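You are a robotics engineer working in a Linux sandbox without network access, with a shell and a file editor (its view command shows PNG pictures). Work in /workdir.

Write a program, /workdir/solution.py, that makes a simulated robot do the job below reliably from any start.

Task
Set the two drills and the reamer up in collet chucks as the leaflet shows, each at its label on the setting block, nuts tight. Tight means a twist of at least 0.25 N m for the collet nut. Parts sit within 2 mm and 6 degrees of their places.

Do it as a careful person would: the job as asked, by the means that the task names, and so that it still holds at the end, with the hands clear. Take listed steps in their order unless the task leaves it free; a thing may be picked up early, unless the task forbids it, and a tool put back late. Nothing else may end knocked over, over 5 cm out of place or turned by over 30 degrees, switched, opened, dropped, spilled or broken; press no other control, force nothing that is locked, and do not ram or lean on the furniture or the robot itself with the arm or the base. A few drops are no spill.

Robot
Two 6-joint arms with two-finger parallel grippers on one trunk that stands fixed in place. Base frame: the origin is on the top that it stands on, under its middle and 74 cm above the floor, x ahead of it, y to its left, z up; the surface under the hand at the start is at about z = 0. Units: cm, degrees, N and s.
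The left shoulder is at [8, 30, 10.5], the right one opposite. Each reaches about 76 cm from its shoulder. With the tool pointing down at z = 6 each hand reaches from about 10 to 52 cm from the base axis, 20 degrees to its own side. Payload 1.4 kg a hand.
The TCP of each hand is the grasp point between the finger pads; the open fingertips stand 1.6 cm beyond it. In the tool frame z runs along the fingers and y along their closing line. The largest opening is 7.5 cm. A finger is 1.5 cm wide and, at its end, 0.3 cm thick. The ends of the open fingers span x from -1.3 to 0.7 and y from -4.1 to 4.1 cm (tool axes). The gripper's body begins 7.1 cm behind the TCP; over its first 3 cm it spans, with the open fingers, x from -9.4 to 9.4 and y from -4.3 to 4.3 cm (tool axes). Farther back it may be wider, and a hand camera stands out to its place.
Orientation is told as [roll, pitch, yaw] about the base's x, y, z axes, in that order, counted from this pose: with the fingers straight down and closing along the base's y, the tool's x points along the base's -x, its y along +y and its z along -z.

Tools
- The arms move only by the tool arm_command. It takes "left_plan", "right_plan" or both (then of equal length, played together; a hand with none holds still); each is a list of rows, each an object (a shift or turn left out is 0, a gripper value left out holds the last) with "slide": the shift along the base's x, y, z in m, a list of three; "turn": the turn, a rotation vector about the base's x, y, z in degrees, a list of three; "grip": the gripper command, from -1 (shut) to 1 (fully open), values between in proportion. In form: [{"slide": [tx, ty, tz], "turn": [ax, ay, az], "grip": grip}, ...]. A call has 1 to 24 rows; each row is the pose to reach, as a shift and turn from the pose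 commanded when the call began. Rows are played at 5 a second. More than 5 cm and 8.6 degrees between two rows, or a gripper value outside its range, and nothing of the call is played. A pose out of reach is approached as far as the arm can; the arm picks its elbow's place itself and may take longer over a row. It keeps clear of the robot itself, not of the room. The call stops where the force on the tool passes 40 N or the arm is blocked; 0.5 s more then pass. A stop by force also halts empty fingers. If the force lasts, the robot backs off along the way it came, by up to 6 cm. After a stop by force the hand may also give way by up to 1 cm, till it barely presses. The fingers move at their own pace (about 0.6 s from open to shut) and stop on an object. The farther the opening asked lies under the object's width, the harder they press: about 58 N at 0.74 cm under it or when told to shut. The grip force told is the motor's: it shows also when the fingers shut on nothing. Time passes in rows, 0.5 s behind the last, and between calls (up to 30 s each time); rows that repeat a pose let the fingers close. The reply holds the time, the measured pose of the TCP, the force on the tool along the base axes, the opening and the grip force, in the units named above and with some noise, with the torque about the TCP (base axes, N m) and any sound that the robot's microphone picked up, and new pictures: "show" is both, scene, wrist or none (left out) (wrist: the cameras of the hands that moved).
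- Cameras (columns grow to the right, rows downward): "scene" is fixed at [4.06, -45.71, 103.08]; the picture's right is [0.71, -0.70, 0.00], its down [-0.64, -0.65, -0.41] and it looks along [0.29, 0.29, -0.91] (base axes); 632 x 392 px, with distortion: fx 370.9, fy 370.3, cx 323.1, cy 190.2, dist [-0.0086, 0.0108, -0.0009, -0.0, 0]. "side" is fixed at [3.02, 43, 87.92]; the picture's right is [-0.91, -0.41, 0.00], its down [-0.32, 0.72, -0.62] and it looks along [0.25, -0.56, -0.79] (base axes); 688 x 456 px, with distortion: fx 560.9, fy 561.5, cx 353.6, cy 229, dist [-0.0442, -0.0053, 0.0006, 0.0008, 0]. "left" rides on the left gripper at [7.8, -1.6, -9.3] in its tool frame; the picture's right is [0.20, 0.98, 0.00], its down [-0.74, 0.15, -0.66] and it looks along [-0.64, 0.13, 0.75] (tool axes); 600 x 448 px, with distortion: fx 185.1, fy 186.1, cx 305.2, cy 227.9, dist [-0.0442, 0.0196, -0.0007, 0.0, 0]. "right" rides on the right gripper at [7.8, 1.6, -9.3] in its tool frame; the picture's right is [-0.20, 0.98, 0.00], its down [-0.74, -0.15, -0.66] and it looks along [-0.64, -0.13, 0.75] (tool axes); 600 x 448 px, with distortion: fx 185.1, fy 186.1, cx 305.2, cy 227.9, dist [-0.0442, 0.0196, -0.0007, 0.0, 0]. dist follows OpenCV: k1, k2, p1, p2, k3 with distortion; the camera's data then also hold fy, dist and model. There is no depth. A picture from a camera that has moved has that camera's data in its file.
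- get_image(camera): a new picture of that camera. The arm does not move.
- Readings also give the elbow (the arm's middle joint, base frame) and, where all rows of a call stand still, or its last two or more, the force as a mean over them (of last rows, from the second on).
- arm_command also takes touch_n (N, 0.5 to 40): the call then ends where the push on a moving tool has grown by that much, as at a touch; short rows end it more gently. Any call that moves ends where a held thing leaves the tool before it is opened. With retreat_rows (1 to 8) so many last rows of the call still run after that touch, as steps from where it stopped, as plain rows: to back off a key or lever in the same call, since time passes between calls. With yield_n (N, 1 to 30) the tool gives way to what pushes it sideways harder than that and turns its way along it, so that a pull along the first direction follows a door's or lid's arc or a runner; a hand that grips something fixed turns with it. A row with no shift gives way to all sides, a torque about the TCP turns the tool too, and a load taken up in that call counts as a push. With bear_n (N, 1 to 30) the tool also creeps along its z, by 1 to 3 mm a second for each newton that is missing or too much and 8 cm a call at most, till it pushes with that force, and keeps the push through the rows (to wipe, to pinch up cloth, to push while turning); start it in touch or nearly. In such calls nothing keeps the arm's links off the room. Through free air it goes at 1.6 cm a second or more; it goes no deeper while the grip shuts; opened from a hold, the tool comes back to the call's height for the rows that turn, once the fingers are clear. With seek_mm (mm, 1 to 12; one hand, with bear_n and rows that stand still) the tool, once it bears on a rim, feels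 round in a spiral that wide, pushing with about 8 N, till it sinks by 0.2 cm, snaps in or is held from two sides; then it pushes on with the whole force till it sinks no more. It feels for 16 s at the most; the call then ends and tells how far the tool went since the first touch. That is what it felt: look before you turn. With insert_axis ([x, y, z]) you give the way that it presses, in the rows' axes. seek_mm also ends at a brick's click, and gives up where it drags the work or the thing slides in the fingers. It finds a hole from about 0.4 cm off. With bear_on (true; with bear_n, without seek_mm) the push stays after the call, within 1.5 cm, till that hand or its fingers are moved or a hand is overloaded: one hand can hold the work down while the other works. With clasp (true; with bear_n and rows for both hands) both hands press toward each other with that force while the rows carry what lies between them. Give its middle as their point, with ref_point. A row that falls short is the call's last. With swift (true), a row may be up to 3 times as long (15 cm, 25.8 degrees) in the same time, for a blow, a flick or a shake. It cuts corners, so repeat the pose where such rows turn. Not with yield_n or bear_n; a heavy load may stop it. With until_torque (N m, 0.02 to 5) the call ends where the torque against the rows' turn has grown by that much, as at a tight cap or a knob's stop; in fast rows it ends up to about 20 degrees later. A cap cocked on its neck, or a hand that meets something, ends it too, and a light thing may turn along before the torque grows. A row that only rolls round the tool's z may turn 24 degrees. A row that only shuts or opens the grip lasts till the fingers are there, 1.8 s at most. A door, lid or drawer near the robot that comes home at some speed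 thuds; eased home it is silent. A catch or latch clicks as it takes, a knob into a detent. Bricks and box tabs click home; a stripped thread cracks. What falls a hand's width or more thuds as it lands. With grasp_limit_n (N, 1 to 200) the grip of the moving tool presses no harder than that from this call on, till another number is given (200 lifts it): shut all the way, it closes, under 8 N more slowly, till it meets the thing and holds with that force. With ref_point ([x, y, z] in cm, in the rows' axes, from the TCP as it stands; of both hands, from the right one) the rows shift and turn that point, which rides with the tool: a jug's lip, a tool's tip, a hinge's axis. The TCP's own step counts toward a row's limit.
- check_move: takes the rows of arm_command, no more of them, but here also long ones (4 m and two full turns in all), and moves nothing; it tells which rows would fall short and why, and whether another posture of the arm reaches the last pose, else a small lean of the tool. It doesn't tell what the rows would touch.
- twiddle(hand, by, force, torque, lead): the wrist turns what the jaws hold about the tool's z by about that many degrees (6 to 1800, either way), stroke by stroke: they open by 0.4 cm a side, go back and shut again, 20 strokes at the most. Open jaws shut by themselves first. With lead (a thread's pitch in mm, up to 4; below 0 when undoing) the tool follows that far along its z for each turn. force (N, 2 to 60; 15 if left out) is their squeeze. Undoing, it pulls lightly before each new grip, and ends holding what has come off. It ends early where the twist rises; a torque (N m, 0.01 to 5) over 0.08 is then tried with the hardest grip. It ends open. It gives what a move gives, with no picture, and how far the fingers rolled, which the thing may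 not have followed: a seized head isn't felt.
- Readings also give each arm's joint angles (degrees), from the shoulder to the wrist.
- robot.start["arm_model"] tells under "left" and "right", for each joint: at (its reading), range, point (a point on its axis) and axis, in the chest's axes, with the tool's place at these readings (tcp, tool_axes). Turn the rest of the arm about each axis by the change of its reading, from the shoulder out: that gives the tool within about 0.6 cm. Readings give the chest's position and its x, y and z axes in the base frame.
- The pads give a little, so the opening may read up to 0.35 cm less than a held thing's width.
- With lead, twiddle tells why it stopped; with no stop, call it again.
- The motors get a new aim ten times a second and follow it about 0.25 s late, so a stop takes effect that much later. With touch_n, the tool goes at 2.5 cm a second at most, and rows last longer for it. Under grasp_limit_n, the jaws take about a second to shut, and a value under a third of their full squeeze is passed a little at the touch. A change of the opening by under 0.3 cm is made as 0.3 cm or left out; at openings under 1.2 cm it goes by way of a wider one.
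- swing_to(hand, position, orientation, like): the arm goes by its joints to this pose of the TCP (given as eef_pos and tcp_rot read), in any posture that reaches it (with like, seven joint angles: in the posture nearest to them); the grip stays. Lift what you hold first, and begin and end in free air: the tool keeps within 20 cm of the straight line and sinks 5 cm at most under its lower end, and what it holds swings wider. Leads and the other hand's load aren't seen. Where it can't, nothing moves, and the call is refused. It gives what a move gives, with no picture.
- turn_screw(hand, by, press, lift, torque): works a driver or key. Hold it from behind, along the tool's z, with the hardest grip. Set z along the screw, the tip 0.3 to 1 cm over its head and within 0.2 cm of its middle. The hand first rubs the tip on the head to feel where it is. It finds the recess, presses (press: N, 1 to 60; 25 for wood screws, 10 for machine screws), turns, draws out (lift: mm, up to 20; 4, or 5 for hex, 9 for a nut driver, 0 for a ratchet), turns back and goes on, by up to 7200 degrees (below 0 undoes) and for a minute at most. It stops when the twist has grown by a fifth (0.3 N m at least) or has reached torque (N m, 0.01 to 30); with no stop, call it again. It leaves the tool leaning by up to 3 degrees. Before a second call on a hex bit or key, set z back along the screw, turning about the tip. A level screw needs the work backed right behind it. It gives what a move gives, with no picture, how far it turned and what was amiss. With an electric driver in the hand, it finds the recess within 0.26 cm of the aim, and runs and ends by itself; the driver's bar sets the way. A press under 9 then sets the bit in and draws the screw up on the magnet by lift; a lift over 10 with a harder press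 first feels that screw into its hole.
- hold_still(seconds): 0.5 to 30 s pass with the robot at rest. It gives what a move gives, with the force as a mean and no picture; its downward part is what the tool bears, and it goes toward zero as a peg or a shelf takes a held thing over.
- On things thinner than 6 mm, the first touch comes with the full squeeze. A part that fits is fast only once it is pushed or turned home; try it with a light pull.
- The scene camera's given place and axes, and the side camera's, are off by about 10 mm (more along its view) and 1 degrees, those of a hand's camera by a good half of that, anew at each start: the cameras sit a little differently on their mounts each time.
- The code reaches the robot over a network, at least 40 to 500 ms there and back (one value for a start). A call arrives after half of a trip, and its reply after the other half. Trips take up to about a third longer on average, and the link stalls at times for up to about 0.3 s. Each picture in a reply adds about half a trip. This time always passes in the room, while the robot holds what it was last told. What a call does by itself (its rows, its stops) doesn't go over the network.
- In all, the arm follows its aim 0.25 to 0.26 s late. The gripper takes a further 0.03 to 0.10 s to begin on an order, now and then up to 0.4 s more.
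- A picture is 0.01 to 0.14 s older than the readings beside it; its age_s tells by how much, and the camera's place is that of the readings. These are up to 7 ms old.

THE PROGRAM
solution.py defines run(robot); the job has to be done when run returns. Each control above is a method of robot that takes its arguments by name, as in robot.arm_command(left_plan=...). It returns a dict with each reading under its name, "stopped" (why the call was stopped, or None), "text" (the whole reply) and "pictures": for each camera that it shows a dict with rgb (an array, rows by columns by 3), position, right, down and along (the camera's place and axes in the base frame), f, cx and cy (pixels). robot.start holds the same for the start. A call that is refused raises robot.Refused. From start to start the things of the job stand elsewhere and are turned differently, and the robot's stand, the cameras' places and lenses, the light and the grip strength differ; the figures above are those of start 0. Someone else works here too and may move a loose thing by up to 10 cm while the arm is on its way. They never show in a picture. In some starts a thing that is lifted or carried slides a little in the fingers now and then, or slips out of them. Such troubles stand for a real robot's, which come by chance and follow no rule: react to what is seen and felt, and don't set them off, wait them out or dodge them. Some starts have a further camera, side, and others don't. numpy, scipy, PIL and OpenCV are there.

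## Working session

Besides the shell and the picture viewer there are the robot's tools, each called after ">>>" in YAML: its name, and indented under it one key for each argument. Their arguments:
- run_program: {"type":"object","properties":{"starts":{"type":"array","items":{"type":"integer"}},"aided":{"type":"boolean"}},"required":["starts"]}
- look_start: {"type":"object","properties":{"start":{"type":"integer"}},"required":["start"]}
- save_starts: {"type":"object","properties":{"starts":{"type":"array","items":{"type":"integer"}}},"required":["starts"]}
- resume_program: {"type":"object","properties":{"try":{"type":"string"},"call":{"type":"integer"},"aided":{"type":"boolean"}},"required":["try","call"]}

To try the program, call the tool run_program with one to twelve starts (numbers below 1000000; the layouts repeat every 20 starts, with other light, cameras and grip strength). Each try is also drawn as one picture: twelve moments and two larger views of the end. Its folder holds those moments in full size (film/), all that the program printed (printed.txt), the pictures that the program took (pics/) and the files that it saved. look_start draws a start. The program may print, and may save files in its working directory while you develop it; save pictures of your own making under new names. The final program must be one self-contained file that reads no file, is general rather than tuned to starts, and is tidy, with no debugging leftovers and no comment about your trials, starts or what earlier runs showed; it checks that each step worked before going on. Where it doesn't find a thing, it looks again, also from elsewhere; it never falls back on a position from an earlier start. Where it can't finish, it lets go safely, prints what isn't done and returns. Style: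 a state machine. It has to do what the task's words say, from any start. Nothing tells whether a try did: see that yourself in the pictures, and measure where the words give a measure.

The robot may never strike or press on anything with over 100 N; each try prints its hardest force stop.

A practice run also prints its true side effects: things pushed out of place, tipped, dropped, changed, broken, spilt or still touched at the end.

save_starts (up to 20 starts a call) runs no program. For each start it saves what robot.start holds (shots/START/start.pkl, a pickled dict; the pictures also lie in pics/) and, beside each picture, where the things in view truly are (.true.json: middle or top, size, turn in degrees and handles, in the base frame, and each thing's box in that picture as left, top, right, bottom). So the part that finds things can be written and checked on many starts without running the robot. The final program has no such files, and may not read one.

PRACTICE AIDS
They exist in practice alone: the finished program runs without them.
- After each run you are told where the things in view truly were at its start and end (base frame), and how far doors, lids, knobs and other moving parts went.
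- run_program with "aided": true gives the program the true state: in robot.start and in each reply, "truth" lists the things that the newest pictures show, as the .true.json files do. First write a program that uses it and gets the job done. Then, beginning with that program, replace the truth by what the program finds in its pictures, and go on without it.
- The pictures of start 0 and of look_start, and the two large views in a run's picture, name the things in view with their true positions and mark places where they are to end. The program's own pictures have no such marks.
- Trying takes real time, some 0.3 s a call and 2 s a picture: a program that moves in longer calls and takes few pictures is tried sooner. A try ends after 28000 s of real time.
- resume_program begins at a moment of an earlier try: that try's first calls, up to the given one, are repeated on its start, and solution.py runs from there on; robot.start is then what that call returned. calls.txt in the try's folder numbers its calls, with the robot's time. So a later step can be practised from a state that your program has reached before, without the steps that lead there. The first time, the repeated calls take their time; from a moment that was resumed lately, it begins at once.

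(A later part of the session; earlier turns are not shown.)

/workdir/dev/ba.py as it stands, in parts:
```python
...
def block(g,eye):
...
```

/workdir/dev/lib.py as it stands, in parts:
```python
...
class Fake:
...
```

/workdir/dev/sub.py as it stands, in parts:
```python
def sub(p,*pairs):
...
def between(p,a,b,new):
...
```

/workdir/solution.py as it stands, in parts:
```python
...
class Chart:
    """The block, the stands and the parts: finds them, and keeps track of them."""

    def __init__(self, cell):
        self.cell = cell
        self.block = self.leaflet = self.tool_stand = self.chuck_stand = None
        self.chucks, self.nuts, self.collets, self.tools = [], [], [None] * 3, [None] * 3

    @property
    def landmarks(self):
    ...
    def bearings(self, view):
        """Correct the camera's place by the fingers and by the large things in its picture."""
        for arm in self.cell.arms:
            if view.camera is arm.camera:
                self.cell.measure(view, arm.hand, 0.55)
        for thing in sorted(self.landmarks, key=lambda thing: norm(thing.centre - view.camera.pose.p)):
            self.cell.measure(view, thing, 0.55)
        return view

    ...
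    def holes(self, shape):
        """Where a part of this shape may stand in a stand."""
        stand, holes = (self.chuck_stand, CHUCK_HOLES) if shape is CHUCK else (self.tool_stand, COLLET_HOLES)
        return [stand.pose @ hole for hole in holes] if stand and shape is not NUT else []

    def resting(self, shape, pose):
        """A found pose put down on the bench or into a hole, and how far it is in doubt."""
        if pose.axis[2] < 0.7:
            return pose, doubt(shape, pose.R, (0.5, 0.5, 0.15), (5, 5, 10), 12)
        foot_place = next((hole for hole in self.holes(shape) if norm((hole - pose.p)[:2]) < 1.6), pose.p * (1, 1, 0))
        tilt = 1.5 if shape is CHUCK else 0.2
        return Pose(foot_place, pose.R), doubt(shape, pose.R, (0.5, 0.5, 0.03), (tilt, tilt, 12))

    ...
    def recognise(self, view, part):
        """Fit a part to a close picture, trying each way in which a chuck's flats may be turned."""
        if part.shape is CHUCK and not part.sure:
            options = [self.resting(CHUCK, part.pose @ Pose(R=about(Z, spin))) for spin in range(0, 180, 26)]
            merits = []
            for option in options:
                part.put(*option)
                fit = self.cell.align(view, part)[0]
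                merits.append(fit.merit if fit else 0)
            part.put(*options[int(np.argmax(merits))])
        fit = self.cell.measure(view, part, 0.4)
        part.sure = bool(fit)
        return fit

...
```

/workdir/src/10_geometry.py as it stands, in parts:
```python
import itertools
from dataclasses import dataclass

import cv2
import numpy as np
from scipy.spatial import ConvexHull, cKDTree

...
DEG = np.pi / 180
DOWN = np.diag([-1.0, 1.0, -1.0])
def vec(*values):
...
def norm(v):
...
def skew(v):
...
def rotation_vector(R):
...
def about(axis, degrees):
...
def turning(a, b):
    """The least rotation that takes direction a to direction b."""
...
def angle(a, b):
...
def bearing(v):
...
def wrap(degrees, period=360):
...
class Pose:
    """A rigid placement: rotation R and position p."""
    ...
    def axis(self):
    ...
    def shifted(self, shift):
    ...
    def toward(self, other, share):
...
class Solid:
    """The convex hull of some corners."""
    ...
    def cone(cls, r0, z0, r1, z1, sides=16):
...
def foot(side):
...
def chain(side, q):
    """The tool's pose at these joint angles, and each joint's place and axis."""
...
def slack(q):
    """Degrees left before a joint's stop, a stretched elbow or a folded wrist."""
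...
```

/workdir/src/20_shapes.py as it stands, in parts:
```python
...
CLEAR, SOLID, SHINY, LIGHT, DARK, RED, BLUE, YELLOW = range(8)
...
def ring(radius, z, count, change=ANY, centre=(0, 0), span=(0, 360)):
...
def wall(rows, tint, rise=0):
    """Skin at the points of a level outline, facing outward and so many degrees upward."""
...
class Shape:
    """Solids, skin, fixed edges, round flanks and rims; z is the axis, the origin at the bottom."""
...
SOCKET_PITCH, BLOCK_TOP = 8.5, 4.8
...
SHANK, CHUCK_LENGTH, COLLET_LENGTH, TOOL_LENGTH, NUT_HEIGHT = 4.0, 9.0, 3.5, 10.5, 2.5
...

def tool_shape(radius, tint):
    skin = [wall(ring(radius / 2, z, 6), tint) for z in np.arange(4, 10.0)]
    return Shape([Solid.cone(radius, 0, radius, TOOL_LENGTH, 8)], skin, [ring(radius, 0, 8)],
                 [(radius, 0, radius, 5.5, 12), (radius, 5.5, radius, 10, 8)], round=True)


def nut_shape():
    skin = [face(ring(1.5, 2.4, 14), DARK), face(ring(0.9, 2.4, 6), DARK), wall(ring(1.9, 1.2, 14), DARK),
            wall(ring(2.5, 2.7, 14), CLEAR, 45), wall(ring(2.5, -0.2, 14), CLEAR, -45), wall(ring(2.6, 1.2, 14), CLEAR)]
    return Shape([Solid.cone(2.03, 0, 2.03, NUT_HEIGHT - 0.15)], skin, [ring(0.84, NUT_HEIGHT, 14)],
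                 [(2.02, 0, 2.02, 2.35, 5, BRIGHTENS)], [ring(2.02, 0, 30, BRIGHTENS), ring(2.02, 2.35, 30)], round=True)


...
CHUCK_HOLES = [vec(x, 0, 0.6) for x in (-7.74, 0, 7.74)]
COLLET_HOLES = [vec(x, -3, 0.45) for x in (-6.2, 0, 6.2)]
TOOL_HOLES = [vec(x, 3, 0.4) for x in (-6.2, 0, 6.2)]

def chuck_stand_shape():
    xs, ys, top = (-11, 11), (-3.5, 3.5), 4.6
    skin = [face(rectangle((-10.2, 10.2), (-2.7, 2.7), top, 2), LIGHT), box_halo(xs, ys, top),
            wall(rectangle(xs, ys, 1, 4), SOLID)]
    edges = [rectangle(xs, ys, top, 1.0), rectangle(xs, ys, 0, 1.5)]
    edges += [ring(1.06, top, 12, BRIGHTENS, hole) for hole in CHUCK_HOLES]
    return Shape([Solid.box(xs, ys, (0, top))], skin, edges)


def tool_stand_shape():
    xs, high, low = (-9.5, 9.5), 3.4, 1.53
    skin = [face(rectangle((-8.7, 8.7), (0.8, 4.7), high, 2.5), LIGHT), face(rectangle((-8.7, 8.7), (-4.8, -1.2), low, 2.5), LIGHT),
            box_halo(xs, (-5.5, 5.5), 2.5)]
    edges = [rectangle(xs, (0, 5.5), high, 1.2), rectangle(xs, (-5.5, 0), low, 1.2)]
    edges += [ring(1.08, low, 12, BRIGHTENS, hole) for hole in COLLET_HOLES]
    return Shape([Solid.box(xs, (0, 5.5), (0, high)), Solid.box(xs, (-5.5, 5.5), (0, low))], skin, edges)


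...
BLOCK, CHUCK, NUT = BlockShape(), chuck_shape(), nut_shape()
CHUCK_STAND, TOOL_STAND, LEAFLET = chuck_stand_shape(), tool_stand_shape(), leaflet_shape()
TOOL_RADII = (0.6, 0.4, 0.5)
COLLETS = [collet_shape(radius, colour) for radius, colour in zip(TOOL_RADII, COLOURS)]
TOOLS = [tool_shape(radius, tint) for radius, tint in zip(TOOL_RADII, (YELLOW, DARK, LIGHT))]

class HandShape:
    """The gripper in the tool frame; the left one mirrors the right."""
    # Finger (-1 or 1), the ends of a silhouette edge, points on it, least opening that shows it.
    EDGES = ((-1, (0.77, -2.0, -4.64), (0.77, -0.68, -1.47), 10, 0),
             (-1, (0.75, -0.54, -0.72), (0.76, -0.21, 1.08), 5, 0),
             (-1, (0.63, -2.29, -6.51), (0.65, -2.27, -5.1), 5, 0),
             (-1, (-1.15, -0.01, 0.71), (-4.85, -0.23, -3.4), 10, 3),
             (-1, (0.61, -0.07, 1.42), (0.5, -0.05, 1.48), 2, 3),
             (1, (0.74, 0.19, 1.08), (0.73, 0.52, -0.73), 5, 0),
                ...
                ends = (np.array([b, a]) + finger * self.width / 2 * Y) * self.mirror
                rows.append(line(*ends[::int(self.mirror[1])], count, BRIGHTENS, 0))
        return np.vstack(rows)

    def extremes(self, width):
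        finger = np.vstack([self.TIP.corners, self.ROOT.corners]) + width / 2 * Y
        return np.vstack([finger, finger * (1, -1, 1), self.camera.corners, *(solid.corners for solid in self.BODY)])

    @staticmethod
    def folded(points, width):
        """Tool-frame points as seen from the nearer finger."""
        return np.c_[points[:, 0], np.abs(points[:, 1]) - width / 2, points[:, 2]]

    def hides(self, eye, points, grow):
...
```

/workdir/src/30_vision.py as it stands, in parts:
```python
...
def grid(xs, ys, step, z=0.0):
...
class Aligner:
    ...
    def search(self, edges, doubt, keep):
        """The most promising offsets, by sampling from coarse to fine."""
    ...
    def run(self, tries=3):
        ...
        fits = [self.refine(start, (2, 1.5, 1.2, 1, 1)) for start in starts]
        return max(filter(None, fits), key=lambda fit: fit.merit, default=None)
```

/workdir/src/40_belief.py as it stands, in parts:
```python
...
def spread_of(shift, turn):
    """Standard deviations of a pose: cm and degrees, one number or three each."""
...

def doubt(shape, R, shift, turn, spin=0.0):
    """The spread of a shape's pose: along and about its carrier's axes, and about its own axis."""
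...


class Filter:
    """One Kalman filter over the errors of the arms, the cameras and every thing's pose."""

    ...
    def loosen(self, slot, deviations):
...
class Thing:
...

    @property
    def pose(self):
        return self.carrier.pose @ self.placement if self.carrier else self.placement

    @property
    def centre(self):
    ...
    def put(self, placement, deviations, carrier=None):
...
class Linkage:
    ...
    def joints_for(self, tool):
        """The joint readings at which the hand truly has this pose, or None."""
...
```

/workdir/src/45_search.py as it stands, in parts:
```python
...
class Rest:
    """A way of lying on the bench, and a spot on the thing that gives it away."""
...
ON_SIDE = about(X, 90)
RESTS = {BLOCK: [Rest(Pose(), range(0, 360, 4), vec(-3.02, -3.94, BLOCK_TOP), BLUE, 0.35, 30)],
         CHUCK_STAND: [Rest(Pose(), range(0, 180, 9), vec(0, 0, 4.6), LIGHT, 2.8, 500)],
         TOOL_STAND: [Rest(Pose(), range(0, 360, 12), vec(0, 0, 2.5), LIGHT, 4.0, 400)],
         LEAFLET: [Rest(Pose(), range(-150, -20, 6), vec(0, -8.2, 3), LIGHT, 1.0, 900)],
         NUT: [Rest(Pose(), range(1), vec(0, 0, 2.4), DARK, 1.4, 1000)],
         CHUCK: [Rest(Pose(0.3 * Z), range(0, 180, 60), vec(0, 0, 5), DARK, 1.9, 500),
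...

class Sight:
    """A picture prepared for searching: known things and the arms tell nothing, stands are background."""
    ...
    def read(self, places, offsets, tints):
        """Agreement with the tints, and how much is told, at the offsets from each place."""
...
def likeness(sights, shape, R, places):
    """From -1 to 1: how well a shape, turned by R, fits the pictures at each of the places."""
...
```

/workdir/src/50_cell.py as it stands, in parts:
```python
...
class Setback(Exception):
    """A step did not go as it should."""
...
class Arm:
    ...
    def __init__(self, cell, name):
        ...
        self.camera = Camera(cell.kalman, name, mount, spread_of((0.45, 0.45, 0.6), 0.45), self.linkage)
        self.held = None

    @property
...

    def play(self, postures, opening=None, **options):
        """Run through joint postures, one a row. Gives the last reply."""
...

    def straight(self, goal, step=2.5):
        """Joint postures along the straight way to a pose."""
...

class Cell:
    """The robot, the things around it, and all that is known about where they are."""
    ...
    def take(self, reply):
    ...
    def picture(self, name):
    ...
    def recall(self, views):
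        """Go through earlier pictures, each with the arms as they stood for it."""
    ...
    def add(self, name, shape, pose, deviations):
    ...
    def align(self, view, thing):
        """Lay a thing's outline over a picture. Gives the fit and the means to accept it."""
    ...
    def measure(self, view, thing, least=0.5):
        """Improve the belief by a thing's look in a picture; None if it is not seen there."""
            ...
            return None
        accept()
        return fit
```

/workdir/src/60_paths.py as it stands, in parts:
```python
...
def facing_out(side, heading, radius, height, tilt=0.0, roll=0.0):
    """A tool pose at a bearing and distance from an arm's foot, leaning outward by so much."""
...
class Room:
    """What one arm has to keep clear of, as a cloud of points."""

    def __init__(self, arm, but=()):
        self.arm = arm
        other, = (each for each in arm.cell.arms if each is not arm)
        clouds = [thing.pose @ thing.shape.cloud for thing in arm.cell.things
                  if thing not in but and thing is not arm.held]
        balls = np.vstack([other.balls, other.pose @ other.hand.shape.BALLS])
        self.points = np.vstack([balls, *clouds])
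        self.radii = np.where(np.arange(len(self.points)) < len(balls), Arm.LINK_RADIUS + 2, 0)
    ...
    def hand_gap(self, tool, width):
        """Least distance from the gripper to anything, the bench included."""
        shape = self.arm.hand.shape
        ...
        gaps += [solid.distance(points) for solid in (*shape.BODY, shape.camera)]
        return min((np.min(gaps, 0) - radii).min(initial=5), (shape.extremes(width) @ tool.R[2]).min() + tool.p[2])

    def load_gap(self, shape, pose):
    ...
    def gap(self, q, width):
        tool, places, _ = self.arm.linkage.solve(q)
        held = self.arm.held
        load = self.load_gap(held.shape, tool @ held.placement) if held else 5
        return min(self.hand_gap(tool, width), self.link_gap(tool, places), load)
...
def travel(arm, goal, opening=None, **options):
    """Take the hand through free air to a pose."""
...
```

View /workdir/v/o.png

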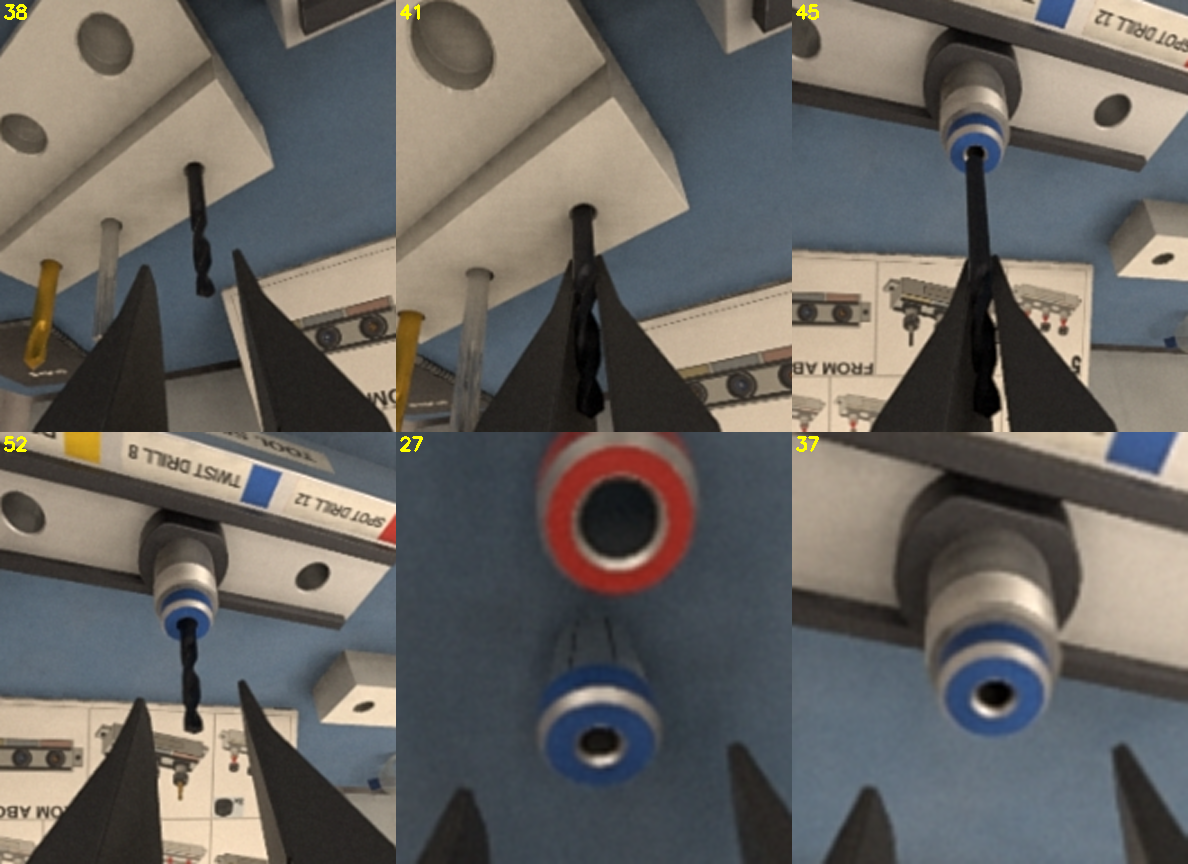

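```bash
cd /workdir; python3 - <<'E'
exec(open('dev/sub.py').read())
# ---- belief
between('40_belief.py','def doubt(','class Filter','''def doubt(shape, R, shift, turn, spin=0.0, pivot=None):
    """The spread of a shape's pose: along and about its carrier's axes, and about its own axis."""
    turns = np.c_[R.T * turn, Z * spin] * DEG
    turns[2] *= not shape.round
    return np.block([[R.T * shift, skew(shape.centre if pivot is None else pivot) @ turns], [np.zeros((3, 3)), turns]])


''')
# ---- cell
between('50_cell.py','    def play(','    def straight(','''    def play(self, postures, opening=None, gain=1.0, **options):
        """Run through joint postures, one a row, making up for this share of the arm's present lag."""
        for start in range(0, len(postures), 24):
            base, rows = self.aim.toward(self.reading, gain), []
            for q in postures[start:start + 24]:
                self.aim = chain(self.side, q)[0]
                rows.append({'slide': ((self.aim.p - base.p) / 100).tolist(),
                             'turn': (rotation_vector(self.aim.R @ base.R.T) / DEG).tolist()})
                if opening is not None:
                    rows[-1]['grip'] = float(np.clip(opening / 3.75 - 1, -1, 1))
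            last = start + 24 >= len(postures)
            given = {key: value for key, value in options.items() if last or key != 'show'}
            reply = self.cell.take(self.cell.robot.arm_command(**{self.name + '_plan': rows}, **given))
            if reply['stopped']:
                self.aim = self.reading
                break
        if self.held and abs(self.width - self.held.kind.width) > 0.6:
            raise Setback(f'the {self.held.name} is no longer held properly')
        return reply

''')
between('50_cell.py','    def straight(','class Cell','''    def postures(self, poses):
        postures = [self.linkage.joints_for(pose) for pose in poses]
        if any(slack(q) < -1 for q in postures):
            raise Setback(f'the {self.name} arm cannot reach along its way')
        return postures

    def glide(self, goal, step=2.5, rests=2, **options):
        """Go straight to a pose."""
        distance, degrees = self.pose.gap(goal)
        count = int(max(distance / step, degrees / 6)) + 1
        poses = [self.pose.toward(goal, (i + 1) / count) for i in range(count)]
        return self.play(self.postures(poses + [goal] * rests), **options)

    def grip(self, opening, **options):
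        return self.play([self.linkage.q] * 3, opening, **options)


''')
sub('50_cell.py',("        self.held = None\n","        self.aim, self.held = self.reading, None\n"),
("""        accept()
        return fit
""","""        accept()
        return fit

    def track(self, view, thing, leeway, least):
        \"\"\"Measure a thing that may have moved by about the leeway, or may not have.\"\"\"
        steady, kept = self.align(view, thing)[0], self.kalman.covariance.copy()
        self.kalman.loosen(thing.slot, leeway)
        if merit(self.align(view, thing)[0]) < max(merit(steady) + 0.08, least):
            self.kalman.covariance = kept
        return self.measure(view, thing, least)
"""))
sub('30_vision.py',('''
    @property
    def merit(self):
        return self.support - 0.004 * self.offset @ self.offset
''','''

def merit(fit):
    return fit.support - 0.004 * fit.offset @ fit.offset if fit else 0.0
'''),("key=lambda fit: fit.merit","key=merit"))
sub('60_paths.py',("""    def __init__(self, arm, but=()):""","""    def __init__(self, arm, but=(), alone=False):"""),
("other.pose @ other.hand.shape.BALLS])\n","other.pose @ other.hand.shape.BALLS])[:0 if alone else None]\n"),
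('''        """Least distance from the gripper to anything, the bench included."""''','''        """Least distance from the gripper to anything; the fingertips may come closer to the bench."""'''),
("""        return min((np.min(gaps, 0) - radii).min(initial=5), (shape.extremes(width) @ tool.R[2]).min() + tool.p[2])""",
"""        tips, rest = (tool.p[2] + (corners @ tool.R[2]).min() for corners in shape.extremes(width))
        return min((np.min(gaps, 0) - radii).min(initial=5), 3 * tips, rest)"""))
between('20_shapes.py','    def extremes(','    @staticmethod','''    def extremes(self, width):
        """The corners of the fingertips, and those of all the rest."""
        tips, roots = (np.vstack([(solid.corners + width / 2 * Y) * (1, sign, 1) for sign in (1, -1)])
                       for solid in (self.TIP, self.ROOT))
        return tips, np.vstack([roots, self.camera.corners, *(solid.corners for solid in self.BODY)])

''')
between('20_shapes.py','def tool_shape','def nut_shape','''def tool_shape(radius, tint):
    skin = [wall(ring(radius / 2, z, 6), tint) for z in np.arange(0.5, TOOL_LENGTH)]
    skin += [wall(ring(radius + 0.6, z, 8), CLEAR) for z in (1, 3, 5, 7, 9)]
    skin += [wall(ring(0.2, z, 3), CLEAR, rise) for z, rise in ((-0.6, -90), (TOOL_LENGTH + 0.6, 90))]
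    return Shape([Solid.cone(radius, 0, radius, TOOL_LENGTH - 0.2, 8)], skin, [np.zeros((0, 9))],
                 [(radius, 0, radius, 5.5, 12), (radius, 5.5, radius, 10, 8)],
                 [ring(radius, 0, 12), ring(radius * 0.9, TOOL_LENGTH - 0.2, 12)], round=True)


''')
sub('20_shapes.py',("class HandShape:",'''@dataclass(eq=False)
class Kind:
    """A kind of part: how it is held, and how it sits in a chuck."""
    name: str
    shape: Shape
    contact: float     # the height on its axis at which the pads hold it
    depth: float       # how far beyond the TCP that point is taken
    width: float       # across, where it is held
    seat: float        # the height of its foot above the chuck's foot
    entry: float       # how far above its seat it meets what it goes into
    least: float       # the likeness from which a picture is taken to show it


CHUCK_KIND = Kind('chuck', CHUCK, 7.6, 0.35, 3.2, 0.0, SHANK, 0.5)
NUT_KIND = Kind('nut', NUT, 1.5, 0.8, 4.05, 8.56, 7.6, 0.55)
COLLET_KINDS = [Kind(size + ' collet', shape, 3.1, 0.8, 2.5, 6.65, 2.35, 0.38)
                for size, shape in zip(('large', 'small', 'medium'), COLLETS)]
TOOL_KINDS = [Kind(name, shape, 6.8, 0.0, 2 * radius, 5.65, 4.5, 0.3)
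              for name, shape, radius in zip(('spot drill', 'twist drill', 'reamer'), TOOLS, TOOL_RADII)]
STEPS = ([CHUCK_KIND] * 3, COLLET_KINDS, TOOL_KINDS, [NUT_KIND] * 3)


class HandShape:'''))
sub('45_search.py',("class Sight:",'''RESTS.update({tool: [Rest(Pose(radius * Z, ON_SIDE), range(0, 180, 6), vec(0, 0, 5), tint, 0.15, 400)]
              for tool, radius, tint in zip(TOOLS, TOOL_RADII, (YELLOW, DARK, SOLID))})


class Sight:'''),("})\n\n\nRESTS.update({tool","})\nRESTS.update({tool"))
E
cat > src/70_chart.py <<'E'
# ---------------------------------------------------------------- finding out where things are

BENCH = grid((4, 68), (-70, 50), 0.6)
WIDE_BENCH = grid((14, 74), (-68, 40), 1.2)
LOOKOUTS = {'right': (-55, -5, 40), 'left': (10, -30, -65)}


def park(arm):
    goal = facing_out(arm.side, arm.side * 70, 19, 19, 8)
    if arm.pose.gap(goal)[0] > 3:
        travel(arm, goal, 7.5)


class Part(Thing):
    """A chuck, collet, tool or nut."""

    def __init__(self, kalman, kind):
        super().__init__(kalman, kind.name, kind.shape, Pose(), np.zeros(6))
        self.kind = kind
        self.station = None    # the label at which it has been set in
        self.sure = False      # seen from close by
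        self.tight = False


@dataclass
class Seat:
    """Where a part is to be set down: in the block, in a chuck, or for a while on the bench."""
    placement: Pose
    entry: float
    spins: range
    carrier: Thing = None
    station: int = None

    def pose(self, spin=0, lift=0.0):
        pose = self.carrier.pose @ self.placement if self.carrier else self.placement
        return Pose(pose.p + Z * lift, about(Z, spin) @ pose.R)


class Chart:
    """The block, the stands and the parts: finds them, and keeps track of them."""

    def __init__(self, cell):
        self.cell = cell
        self.block = self.leaflet = self.tool_stand = self.chuck_stand = None
        self.parts = [Part(cell.kalman, kind) for step in STEPS for kind in step]

    @property
    def landmarks(self):
        return [thing for thing in (self.block, self.chuck_stand, self.tool_stand) if thing]

    def loose(self, kind):
        return [part for part in self.parts if part.kind is kind and part.station is None and part in self.cell.things]

    def missing(self, kind):
        return [part for part in self.parts if part.kind is kind and part not in self.cell.things]

    def stack(self, station):
        """The parts set in at a label, from the chuck upward."""
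        return sorted((part for part in self.parts if part.station == station), key=self.parts.index)

    def seat(self, kind, station):
        if kind is CHUCK_KIND:
            socket = Pose(((station - 1) * SOCKET_PITCH, 0, BLOCK_TOP - SHANK))
            return Seat(socket, kind.entry, range(0, 360, 180), self.block, station)
        return Seat(Pose(Z * kind.seat), kind.entry, range(0, 360, 15), self.stack(station)[0], station)

    def forget(self, part):
        if part in self.cell.things:
            self.cell.things.remove(part)
        part.station, part.sure, part.tight, part.carrier = None, False, False, None

    def bearings(self, view):
        """Correct the camera's place by the fingers and by the large things in its picture."""
        for arm in self.cell.arms:
            if view.camera is arm.camera:
                self.cell.measure(view, arm.hand, 0.55)
        for thing in sorted(self.landmarks, key=lambda thing: norm(thing.centre - view.camera.pose.p)):
            self.cell.measure(view, thing, 0.55)
        return view

    def look(self, arm):
        return self.bearings(self.cell.picture(arm.name))

    def sights(self, views, but=()):
        return [Sight(self.cell, self.bearings(view), but) for view in self.cell.recall(views)]

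    def find_fixed(self, views):
        cell = self.cell
        if not self.block:
            found = [(*best, view) for view in cell.recall(views) for best in search([Sight(cell, view)], BLOCK, BENCH)]
            score, pose, view = max(found, key=lambda item: item[0], default=(0, None, None))
            if score < 0.45:
                return
            self.block = cell.add('block', BLOCK, pose, spread_of((1.5, 1.5, 0.02), (0.02, 0.02, 3)))
            views.insert(0, views.pop(views.index(view)))
        for name, shape in (('leaflet', LEAFLET), ('tool_stand', TOOL_STAND), ('chuck_stand', CHUCK_STAND)):
            if not getattr(self, name):
                for score, pose in search(self.sights(views), shape, WIDE_BENCH):
                    if score > 0.5:
                        setattr(self, name, cell.add(name, shape, pose, spread_of((0.8, 0.8, 0.02), (0.02, 0.02, 3))))

    def holes(self, shape):
        """Where a part of this shape may stand in a stand."""
        stand, holes = ((self.chuck_stand, CHUCK_HOLES) if shape is CHUCK else
                        (self.tool_stand, TOOL_HOLES if shape in TOOLS else COLLET_HOLES))
        return [stand.pose @ hole for hole in holes] if stand and shape is not NUT else []

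    def resting(self, shape, pose):
        """A found pose put down on the bench or into a hole, and how far it is in doubt."""
        if pose.axis[2] < 0.7:
            return pose, doubt(shape, pose.R, (0.5, 0.5, 0.15), (5, 5, 10), 12)
        foot_place = next((hole for hole in self.holes(shape) if norm((hole - pose.p)[:2]) < 1.6), pose.p * (1, 1, 0))
        tilt = 1.5 if shape is CHUCK or shape in TOOLS else 0.2
        return Pose(foot_place, pose.R), doubt(shape, pose.R, (0.5, 0.5, 0.03), (tilt, tilt, 12))

    def admit(self, part, pose):
        part.put(*self.resting(part.shape, pose))
        self.cell.things.append(part)

    def find_tools(self, views):
        """Tell the tools in their stand apart by their colours."""
        parts = [part for kind in TOOL_KINDS for part in self.missing(kind)]
        holes = [hole for hole in self.holes(TOOLS[0])
                 if all(norm(part.pose.p - hole) > 1 for kind in TOOL_KINDS for part in self.loose(kind))]
        if parts and holes:
            sights = self.sights(views)
            scores = np.array([likeness(sights, part.shape, np.eye(3), np.array(holes)) for part in parts])
            for i, j in zip(*linear_sum_assignment(-scores)):
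                self.admit(parts[i], Pose(holes[j]))

    def find_parts(self, views):
        self.find_tools(views)
        for kind in (CHUCK_KIND, NUT_KIND, *COLLET_KINDS):
            parts = self.missing(kind)
            if parts:
                for part, (score, pose) in zip(parts, search(self.sights(views), kind.shape, BENCH, len(parts))):
                    if score > kind.least:
                        self.admit(part, pose)

    def survey(self):
        cell = self.cell
        views = [self.look(arm) for arm in cell.arms]
        for arm in (cell.right, cell.left):
            for heading in LOOKOUTS[arm.name]:
                opening = 7.5 if heading == LOOKOUTS[arm.name][0] else 0
                travel(arm, facing_out(arm.side, heading, 24, 21, 12), opening, show='wrist')
                views.append(self.look(arm))
            park(arm)
        views.append(cell.picture('scene'))
        self.find_fixed(views)
        self.find_parts(views)

    def recognise(self, view, part):
        """Fit a part to a close picture, trying each way in which a chuck's flats may be turned."""
        if part.shape is CHUCK and not part.sure:
            options = [self.resting(CHUCK, part.pose @ Pose(R=about(Z, spin))) for spin in range(0, 180, 26)]
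            merits = []
            for option in options:
                part.put(*option)
                merits.append(merit(self.cell.align(view, part)[0]))
            part.put(*options[int(np.argmax(merits))])
        fit = self.cell.track(view, part, doubt(part.shape, part.pose.R, (0.8, 0.8, 0.02), (0.5, 0.5, 8)), 0.33)
        part.sure = bool(fit)
        return fit


E
cat > src/80_plans.py <<'E'
# ---------------------------------------------------------------- choosing how to take and place a part

PITCHES = (8, 15, 25, 35, 45, 53, 60, -15, -35, -50)
STAND_OFF, SPARE, LEAST_GAP = 5.5, 1.0, 0.3


def grasp(kind, azimuth, pitch, depth):
    """The tool's pose in a part's frame, leaning from its axis toward the azimuth."""
    R = about(Z, azimuth) @ about(Y, -pitch) @ DOWN
    return Pose(Z * kind.contact - R[:, 2] * depth, R)


def backed(tool, distance):
    return tool.shifted(-tool.axis * distance)


def opening_for(kind):
    return kind.width + 2 * SPARE


def strain(arm, tools):
    """A cost for how near some tool poses bring an arm to its limits."""
    postures = [arm.linkage.joints_for(tool) for tool in tools]
    least = min(map(slack, postures))
    if least < 2.5:
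        return np.inf
    return 3 / least + 0.5 * (postures[0][5] / 100) ** 2 + 0.5 * ((postures[0][4] - 90) / 50) ** 2


def crowding(room, tools, width):
    """A cost for how near some tool poses bring an arm to other things."""
    gap = min(room.gap(room.arm.linkage.joints_for(tool), width) for tool in tools)
    return np.inf if gap < LEAST_GAP else max(0.7 / gap - 0.35, 0)


def cheapest(options):
    """Of (first cost, function for a further cost, item), the least total cost and its item."""
    best = np.inf, None
    for cost, further, item in sorted(options, key=lambda option: option[0]):
        if cost >= best[0]:
            break
        best = min(best, (cost + further(), item), key=lambda option: option[0])
    return best


@dataclass
class Transfer:
    """One arm takes a part with a grasp and sets it down in a seat."""
    arm: Arm
    part: Part
    grasp: Pose
    seat: Seat
    spin: float

    def taking(self):
        return self.part.pose @ self.grasp

    def placing(self, lift):
        return self.seat.pose(self.spin, lift) @ self.part.placement.inverse


class Planner:
    def __init__(self, chart):
        self.chart, self.cell = chart, chart.cell

    def lift_for(self, kind, pose):
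        """How far a part has to rise to be free of its hole and of the bench."""
        for hole in self.chart.holes(kind.shape):
            if norm(hole - pose.p) < 1:
                return {CHUCK: 4.0}.get(kind.shape, 3.0) + 1.2
        return 2.5

    def grasps(self, kind, pose, hand):
        """The grasps that come from above, each no deeper than the bench allows."""
        upright = abs(pose.axis[2]) > 0.95
        first = bearing(-pose.R[2]) if not upright else 0
        tips = hand.extremes(opening_for(kind))[0]
        for azimuth, pitch in itertools.product(first + np.arange(0, 360, 15), PITCHES):
            tool = pose @ grasp(kind, azimuth, pitch, kind.depth)
            if tool.axis[2] < -0.45 and abs(tool.R[2, 1]) < 0.55:
                depth = kind.depth + max(0.15 - (tool @ tips)[:, 2].min(), 0) / -tool.axis[2]
                if depth < 1.45:
                    yield grasp(kind, azimuth, pitch, depth), (pitch, round(depth, 1)), azimuth

    def placings(self, room, seat, held, kind):
        """Options for setting down a part that is held so, one for each spin."""
        for spin in seat.spins:
            low, high = (seat.pose(spin, lift) @ held for lift in (0, seat.entry + 1.5))
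            tools = [low, high, backed(low, 3.5)]
            cost = strain(room.arm, tools)
            if cost < np.inf:
                yield cost, partial(crowding, room, tools, opening_for(kind)), spin

    def room_at(self, arm, part, seat):
        return Room(arm, [part, *(self.chart.stack(seat.station) if seat.station is not None else ())], True)

    def direct(self, part, pose, seat, arms):
        """The best way to bring a part from a pose to a seat in one go, with its cost."""
        kind, options, known = part.kind, [], {}
        lift = self.lift_for(kind, pose)

        def placing(room, held, key):
            if key not in known:
                known[key] = cheapest(self.placings(room, seat, held, kind))[0]
            return known[key]

        for arm in arms:
            here, there = Room(arm, [part], True), self.room_at(arm, part, seat)
            for held, style, azimuth in self.grasps(kind, pose, arm.hand.shape):
                tool = pose @ held
                tools = [tool, backed(tool, 2.5), backed(tool, STAND_OFF), tool.shifted(Z * lift)]
                cost = strain(arm, tools) + ((style[0] - 18) / 35) ** 2 + abs(tool.R[2, 1]) * (pose.axis[2] < 0.9)
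                key = arm, style, azimuth if len(seat.spins) < 10 else 0
                further = partial(placing, there, held, key), partial(crowding, here, tools, opening_for(kind))
                options.append((cost, partial(total, further), (arm, held)))
        cost, choice = cheapest(options)
        return cost, choice and Transfer(choice[0], part, choice[1], seat, 0)

    def rests(self, part):
        """Free spots in the middle of the bench, and ways to set a part down there."""
        room = Room(self.cell.right, [part], True)
        spots = grid((18, 44), (-46, 22), 4)
        free = np.minimum(room.tree.query(spots + 2 * Z)[0], 11)
        order = np.argsort(np.linalg.norm(spots - (part.centre + self.chart.block.centre) / 2, axis=1) / 8 - free)
        chosen = []
        for spot in spots[order][free[order] > 6.5]:
            if len(chosen) < 6 and all(norm(spot - other) > 9 for other in chosen):
                chosen.append(spot)
        for spot in chosen:
            if part.shape not in TOOLS:
                yield Seat(Pose(spot), 0.5, range(0, 360, 15))
        for spot, heading in itertools.product(chosen, range(0, 360, 45)):
            lying = Pose(R=about(Z, heading)) @ LYING[part.shape]
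            yield Seat(lying.shifted(spot - (lying @ part.shape.centre) * (1, 1, 0)), 0.5, range(1))

    def relay(self, part, seat):
        """A first leg to a spot from which the part can be brought to its seat."""
        best = np.inf, None
        for rest in self.rests(part):
            first, transfer = self.direct(part, part.pose, rest, self.cell.arms)
            if first < best[0]:
                cost = first + self.direct(part, rest.pose(), seat, self.cell.arms)[0]
                best = min(best, (cost, transfer), key=lambda option: option[0])
                if best[0] < 4:
                    break
        return best[1]

    def transfer(self, kind, stations):
        """The next move toward setting a part of this kind in at one of the stations."""
        pairs = [(self.chart.seat(kind, station), self.chart.loose(kind)) for station in stations]
        for seat, parts in pairs:
            plans = [self.direct(part, part.pose, seat, self.cell.arms) for part in parts]
            cost, transfer = min(plans, key=lambda plan: plan[0], default=(np.inf, None))
            if transfer:
                return transfer
        return next(filter(None, (self.relay(part, seat) for seat, parts in pairs for part in parts)), None)

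    def spin(self, move):
        """The best spin in which to set down the part as it now lies in the fingers, or None."""
        room = self.room_at(move.arm, move.part, move.seat)
        room.load = None
        return cheapest(self.placings(room, move.seat, move.part.placement.inverse, move.part.kind))[1]

    def stroke(self, nut):
        """The arm, the pitch and the widest span of azimuths for turning a nut."""
        options = []
        for arm in self.cell.arms:
            room = Room(arm, self.chart.stack(nut.station), True)
            azimuths = bearing(nut.centre - foot(arm.side)) + np.arange(-100, 101, 10)
            for pitch in (0, 8, 15, 25, 35, 45):
                span = []
                for azimuth in azimuths:
                    tool = Pose(nut.pose.p) @ grasp(NUT_KIND, azimuth, pitch, NUT_KIND.depth)
                    tools = [tool.shifted(Z * 0.3), tool.shifted(-0.7 * Z)]
                    free = strain(arm, tools) < 1.6 and crowding(room, tools, STROKE_OPENING) < 0.6
                    span = span[-15:] + [azimuth] if free else []
                    if len(span) > 3:
                        options.append((len(span) - pitch / 6, arm, pitch, span[-1], span[0]))
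        return max(options, key=lambda option: option[0])[1:] if options else None


def total(costs):
    cost = 0
    for each in costs:
        cost += each() if cost < np.inf else 0
    return cost


STROKE_OPENING = NUT_KIND.width + 1.2
LYING = {shape: rests[-1].pose for shape, rests in RESTS.items()}


E
cat > src/90_job.py <<'E'
# ---------------------------------------------------------------- the job, as a state machine

class State(Enum):
    SURVEY, CHOOSE, APPROACH, GRASP, CARRY, INSERT, RELEASE, TIGHTEN, RECOVER, FINISH = range(10)


THREAD_PITCH, TIGHT_TORQUE, MOST_TURN = 0.15, 0.5, 2400
MOST_SETBACKS = 6


class Job:
    def __init__(self, robot):
        self.robot, self.cell = robot, Cell(robot)
        self.chart = Chart(self.cell)
        self.planner = Planner(self.chart)
        self.move = self.nut = None
        self.setbacks = 0
        self.state = State.SURVEY

    def run(self):
        while self.state:
            try:
                self.state = getattr(self, self.state.name.lower())()
            except (Setback, self.robot.Refused) as trouble:
                print(f'{self.state.name.lower()}: {trouble}')
                self.setbacks += 1
                self.state = State.RECOVER if self.state is not State.FINISH else None

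    def survey(self):
        self.chart.survey()
        if not self.chart.block:
            raise Setback('the setting block is not to be seen')
        return State.CHOOSE

    def choose(self):
        chart = self.chart
        self.nut = next((part for part in chart.parts if part.kind is NUT_KIND
                         and part.station is not None and not part.tight), None)
        if self.nut:
            return State.TIGHTEN
        stations = sorted(range(3), key=lambda k: chart.seat(CHUCK_KIND, k).pose().p[1])
        for level, kinds in enumerate(STEPS):
            empty = [k for k in stations if len(chart.stack(k)) <= level]
            for kind in dict.fromkeys(kinds[k] for k in empty):
                self.move = self.planner.transfer(kind, [k for k in empty if kinds[k] is kind])
                if self.move:
                    return State.APPROACH
            if empty:
                raise Setback(f'no {kinds[empty[0]].name} is within reach')
        return State.FINISH

    def make_way(self, arm):
        for other in self.cell.arms:
            if other is not arm:
                park(other)

    def see_part(self):
        move = self.move
        if not self.chart.recognise(self.chart.look(move.arm), move.part):
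            self.chart.forget(move.part)
            raise Setback(f'the {move.part.name} is not where it was')

    def approach(self):
        move = self.move
        self.make_way(move.arm)
        goal = backed(move.taking(), STAND_OFF)
        travel(move.arm, goal, opening_for(move.part.kind) + 0.4, show='wrist')
        self.see_part()
        distance, degrees = goal.gap(backed(move.taking(), STAND_OFF))
        return State.GRASP if distance < 1 and degrees < 8 else State.CHOOSE

    def grasp(self):
        move = self.move
        arm, part, kind = move.arm, move.part, move.part.kind
        arm.glide(backed(move.taking(), 2.5), opening=opening_for(kind), show='wrist')
        self.see_part()
        for _ in range(3):
            reply = arm.glide(move.taking(), 0.6, touch_n=10)
            if arm.pose.gap(move.taking())[0] < 0.25:
                break
        else:
            raise Setback(f'the hand does not get to the {part.name}: {reply["stopped"]}')
        lift = self.planner.lift_for(kind, part.pose)
        arm.grip(0)
        if abs(arm.width - kind.width) > 0.35:
            raise Setback(f'the fingers did not close on the {part.name}')
        held = arm.pose.inverse @ part.pose
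        held = held.shifted(-Y * (held @ (Z * kind.contact))[1])
        part.put(held, doubt(part.shape, held.R, (0.1, 0.08, 0.1), (1, 1, 1), 2, Z * kind.contact), arm.linkage)
        arm.held = part
        arm.glide(arm.pose.shifted(Z * lift), 1.5, show='wrist')
        self.see_load()
        return State.CARRY

    def see_load(self):
        """Measure the seat, and how the part lies in the fingers."""
        move, part = self.move, self.move.part
        view = self.chart.look(move.arm)
        for below in self.chart.stack(move.seat.station) if move.seat.carrier else ():
            if norm(below.centre - move.arm.pose.p) < 20:
                self.cell.measure(view, below, 0.45)
        slide = doubt(part.shape, part.placement.R, (0.3, 0.03, 0.5), (0.5, 6, 0.5), 2, Z * part.kind.contact)
        return self.cell.track(view, part, slide, 0.35)

    def carry(self):
        move = self.move
        move.spin = self.planner.spin(move)
        if move.spin is None:
            raise Setback(f'the {move.part.name} cannot be set down as it is held')
        travel(move.arm, move.placing(move.seat.entry + 1.5), show='wrist')
        self.see_load()
        return State.INSERT

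    def misfit(self):
        """How far the held part is beside its seat, how far above it, and how much it leans."""
        move = self.move
        seat, pose = move.seat.pose(move.spin), move.part.pose
        return norm((pose.p - seat.p)[:2]), (pose.p - seat.p)[2], angle(pose.axis, seat.axis)

    def lowest(self):
        """How far above its seat the part has to be let go, for the fingers to stay clear."""
        move = self.move
        room = Room(move.arm)
        return next((lift for lift in np.arange(0, move.seat.entry, 0.1) if move.seat.carrier is None
                     or room.hand_gap(move.placing(lift), move.arm.width + 0.2) > 0.25), move.seat.entry)

    def insert(self):
        move = self.move
        arm, entry = move.arm, move.seat.entry
        for attempt in range(7):
            nudge = about(Z, attempt * 137) @ X * 0.07 * np.sqrt(max(attempt - 1, 0))
            for lift in (0.8, 0.4, 0.3, 0.3):
                arm.glide(move.placing(entry + lift).shifted(nudge), 0.6, show='wrist')
                self.see_load()
                if lift < 0.5 and self.misfit()[0] < 0.1 + norm(nudge):
                    break
            lowest = self.lowest()
            lifts = [*np.arange(entry + 0.1, entry - 0.6, -0.2), *np.arange(entry - 0.9, lowest, -0.45)]
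            lifts = [lift for lift in lifts if lift > lowest] + [lowest if lowest else -0.3] * 2
            for _ in range(3):
                goals = [move.placing(lift).shifted(nudge) for lift in lifts if lift < self.misfit()[1]]
                before = self.misfit()[1]
                reply = arm.play(arm.postures(goals or [arm.pose]), touch_n=7, show='wrist')
                self.see_load()
                if self.misfit()[1] < lowest + 0.35:
                    return State.RELEASE
                if before - self.misfit()[1] < 0.25:
                    break
        raise Setback(f'the {move.part.name} does not go in')

    def release(self):
        move = self.move
        arm, part, seat = move.arm, move.part, move.seat
        pose = Pose(seat.pose().p, turning(part.pose.axis, seat.pose().axis) @ part.pose.R)
        arm.held = None
        arm.grip(opening_for(part.kind))
        if seat.carrier:
            placement = seat.carrier.pose.inverse @ pose
            part.put(placement, doubt(part.shape, placement.R, (0.08, 0.08, 0.03), 0.5, 2), seat.carrier)
        else:
            part.put(*self.chart.resting(part.shape, pose))
        arm.glide(backed(arm.pose, 3.5), 1.5, show='wrist')
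        fit = self.cell.track(self.chart.look(arm), part, doubt(part.shape, part.placement.R, (0.15, 0.15, 0.5), 3), 0.35)
        _, above, lean = self.misfit()
        if not fit or seat.carrier and (abs(above) > 0.5 or lean > 5):
            self.chart.forget(part)
            raise Setback(f'the {part.name} does not sit in its place')
        part.station = seat.station
        return State.CHOOSE

    def tighten(self):
        nut, chuck = self.nut, self.chart.stack(self.nut.station)[0]
        plan = self.planner.stroke(nut)
        if not plan:
            raise Setback('neither arm can turn the nut')
        arm, pitch, first, last = plan

        def tool(azimuth):
            return Pose(chuck.pose @ (Z * nut.placement.p[2])) @ grasp(NUT_KIND, azimuth, pitch, NUT_KIND.depth)

        def heading():
            return (first + last) / 2 + wrap(bearing(-arm.pose.R[:, 0]) - (first + last) / 2)

        def swing(end):
            count = int(abs(end - heading()) / 7.8) + 1
            return arm.postures(map(tool, [*np.linspace(heading(), end, count + 1)[1:], end]))

        def turn(end, opening, rests, **options):
            start = heading()
            reply = arm.play([arm.linkage.q] * rests + swing(end), opening, 0.3, **options)
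            nut.placement = nut.placement.shifted(-Z * (start - heading()) / 360 * THREAD_PITCH)
            if abs(arm.width - NUT_KIND.width) > 0.35:
                raise Setback('the fingers did not close on the nut')
            return start - heading(), reply['stopped']

        self.make_way(arm)
        middle = (first + last) / 2
        travel(arm, backed(tool(middle), 3.5), STROKE_OPENING + 0.6, show='wrist')
        self.cell.measure(self.chart.look(arm), chuck, 0.4)
        arm.glide(tool(middle), 1.0, opening=STROKE_OPENING)
        turned = 0
        while turned < MOST_TURN:
            arm.play([arm.linkage.q] + swing(first), STROKE_OPENING, 0.3)
            degrees, stopped = turn(last, NUT_KIND.width - 0.35, 2, until_torque=0.3)
            turned += degrees
            while stopped and heading() > last - 3:
                turned += turn(heading() - 3, 0, 2)[0]
                nut.tight = arm.torque[2] > TIGHT_TORQUE
                if nut.tight:
                    arm.grip(STROKE_OPENING + 0.6)
                    arm.glide(backed(arm.pose, 3.5), 1.5, show='wrist')
                    return State.CHOOSE
        raise Setback('the nut does not come tight')

    def recover(self):
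        if self.setbacks > MOST_SETBACKS:
            return State.FINISH
        for arm in self.cell.arms:
            if arm.held and abs(arm.width - arm.held.kind.width) < 0.35:
                return State.CARRY
            if arm.held:
                self.chart.forget(arm.held)
                arm.held = None
        if self.move:
            arm = self.move.arm
            arm.grip(max(arm.width + 1, opening_for(self.move.part.kind)))
            if arm.pose.p[2] < 14:
                arm.glide(backed(arm.pose, 3), 1.5)
            self.move = None
        for arm in self.cell.arms:
            park(arm)
        return State.SURVEY

    def finish(self):
        for arm in self.cell.arms:
            park(arm)


def run(robot):
    Job(robot).run()
E
python3 - <<'E'
exec(open('/workdir/dev/sub.py').read())
sub('10_geometry.py',("from dataclasses import dataclass\n","from dataclasses import dataclass\nfrom enum import Enum\nfrom functools import partial\n"),("from scipy.spatial","from scipy.optimize import linear_sum_assignment\nfrom scipy.spatial"))
sub('60_paths.py',("        self.arm = arm\n","        self.arm, self.load = arm, arm.held\n"),("""        held = self.arm.held
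        load = self.load_gap(held.shape, tool @ held.placement) if held else 5""","""        load = self.load_gap(self.load.shape, tool @ self.load.placement) if self.load else 5"""))
E
cat > dev/p1.py <<'E'
# offline planning over the 20 layouts with true poses
exec(open('/workdir/dev/lib.py').read())
import json
def world(n):
    st=pickle.load(open(f'/workdir/shots/{n}/start.pkl','rb')); job=Job(Fake(st)); ch=job.chart; cell=job.cell
    T={}
    for f in _g.glob(f'/workdir/shots/{n}/pics/*.true.json'):
        j=json.load(open(f)); j=j['things'] if isinstance(j,dict) and 'things' in j else j
        for t in j: T[(t['name'],tuple(t['centre']))]=t
    return job,list(T.values())
if __name__=='__main__':
    job,T=world(0)
    for t in T: print(t)
E
python3 dev/p1.py | cut -c1-250; cat dev/f4.py | head -30
```

```text
{'name': 'collet chuck', 'centre': [46.1, 18.6, 5.1], 'size': [5.0, 4.2, 9.0], 'yaw': -111.0, 'tilt': 0, 'foot_top_z': [0.6, 9.6], 'box': [170, 189, 228, 245]}
{'name': 'large collet', 'centre': [19.3, -49.2, 1.8], 'size': [2.6, 2.6, 3.5], 'yaw': 59.0, 'tilt': 0, 'foot_top_z': [0.0, 3.5]}
{'name': 'spot drill', 'centre': [43.9, -54.8, 5.7], 'size': [1.2, 1.2, 10.5], 'yaw': -80.0, 'tilt': 0, 'foot_top_z': [0.4, 10.9]}
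{'name': 'collet chuck', 'centre': [52.5, 0.5, 2.4], 'size': [5.0, 4.2, 9.0], 'yaw': 78.0, 'tilt': 90, 'foot_top_z': [-0.5, 5.4], 'box': [61, 185, 117, 243]}
{'name': 'small collet', 'centre': [19.4, -56.2, 1.8], 'size': [2.6, 2.6, 3.5], 'yaw': 115.0, 'tilt': 0, 'foot_top_z': [0.0, 3.5]}
{'name': 'twist drill', 'centre': [41.8, -42.6, 5.7], 'size': [0.8, 0.8, 10.5], 'yaw': -80.0, 'tilt': 0, 'foot_top_z': [0.4, 10.9]}
{'name': 'collet chuck', 'centre': [37.5, -6.8, 2.4], 'size': [5.0, 4.2, 9.0], 'yaw': 38.0, 'tilt': 70, 'foot_top_z': [-1.9, 6.7], 'box': [-97, 40, -48, 83]}
{'name': 'medium collet', 'centre': [13.9, -41.8, 1.8], 'size': [2.6, 2.6, 3.5], 'yaw': -141.0, 'tilt': 0, 'foot_top_z': [0.0, 3.5]}
{'name': 'reamer', 'centre': [42.9, -48.7, 5.7], 'size': [1.0, 1.0, 10.5], 'yaw': -80.0, 'tilt': 0, 'foot_top_z': [0.4, 10.9]}
{'name': 'collet nut', 'centre': [12.4, 9.1, 1.3], 'size': [4.1, 4.1, 2.5], 'yaw': 178.0, 'tilt': 0, 'foot_top_z': [0.0, 2.5]}
{'name': 'collet nut', 'centre': [26.6, 11.8, 1.3], 'size': [4.1, 4.1, 2.5], 'yaw': -85.0, 'tilt': 0, 'foot_top_z': [0.0, 2.5]}
{'name': 'collet nut', 'centre': [14.7, -4.7, 1.3], 'size': [4.1, 4.1, 2.5], 'yaw': 28.0, 'tilt': 0, 'foot_top_z': [0.0, 2.5]}
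{'name': 'chuck stand', 'centre': [43.3, 11.4, 2.3], 'size': [22.0, 7.0, 4.6], 'yaw': -111.0, 'tilt': 0, 'foot_top_z': [0.0, 4.6], 'box': [-78, 40, 252, 232]}
{'name': 'drill stand', 'centre': [39.9, -49.2, 1.7], 'size': [19.0, 11.0, 3.4], 'yaw': -80.0, 'tilt': 0, 'foot_top_z': [0.0, 3.4]}
{'name': 'safety goggles', 'centre': [64.0, 35.0, 3.7], 'size': [16.4, 15.9, 7.6], 'yaw': -70.0, 'tilt': 1, 'foot_top_z': [-0.1, 7.6], 'box': [264, 255, 345, 307]}
{'name': 'notebook', 'centre': [61.0, -68.0, 0.7], 'size': [15.5, 21.0, 1.3], 'yaw': -102.0, 'tilt': 0, 'foot_top_z': [0.0, 1.3]}
from lib import *
AREA=grid((4,68),(-70,48),.6)
def prep(run):
    L=load(run); T=truth_of(L); cell=Cell(Fake(L[0][2])); views=[]
    for i,(n,k,o) in enumerate(L[:10]):
        cell.take(o)
        for c,v in cell.views.items():
            for a in cell.arms:
                if v.camera is a.camera: cell.measure(v,a.hand)
            if (i in(1,2,3,5,6,7,9)) or (i==0 and c in SIDES): views.append(v); v.i=f'{i}{c[0]}'
    c=[(search([Sight(cell,v)],BLOCK,AREA),v) for v in cell.recall(views)]
    s,p=max((x[0] for x,v in c if x),key=lambda x:x[0])
    block=cell.add('block',BLOCK,p,spread_of((1.5,1.5,.02),(.02,.02,3)))
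    views.sort(key=lambda v:-max([x[0][0] for x,w in c if x and w is v]+[0]))
    for t in T:
        if 'stand' in t['name'] or t['name']=='leaflet': cell.add(t['name'],SHAPES[t['name']],true_pose(t),spread_of((.1,.1,.02),(.02,.02,.5)))
    for rep in range(2):
      S=[]
      for v in cell.recall(views):
        for t in cell.things[1:]:
            if t.shape is not LEAFLET: cell.measure(v,t)
        S.append(Sight(cell,v))
    return cell,S,T
if __name__=='__main__':
  for run in sys.argv[1:]:
    cell,S,T=prep(run)
    for t in T:
        if t['name']!='collet chuck': continue
        c=np.array(t['centre'])*(1,1,0); pl=c+grid((-1,1),(-1,1),.5); rest=RESTS[CHUCK][t['tilt']>45]; A=pl+Z*(rest.pose@rest.anchor)[2]
        best=max(((likeness(S,CHUCK,R,A-R@rest.anchor),y,R) for y in range(0,360,12) for R in [about(Z,y)@rest.pose.R]),key=lambda x:x[0].max())
```

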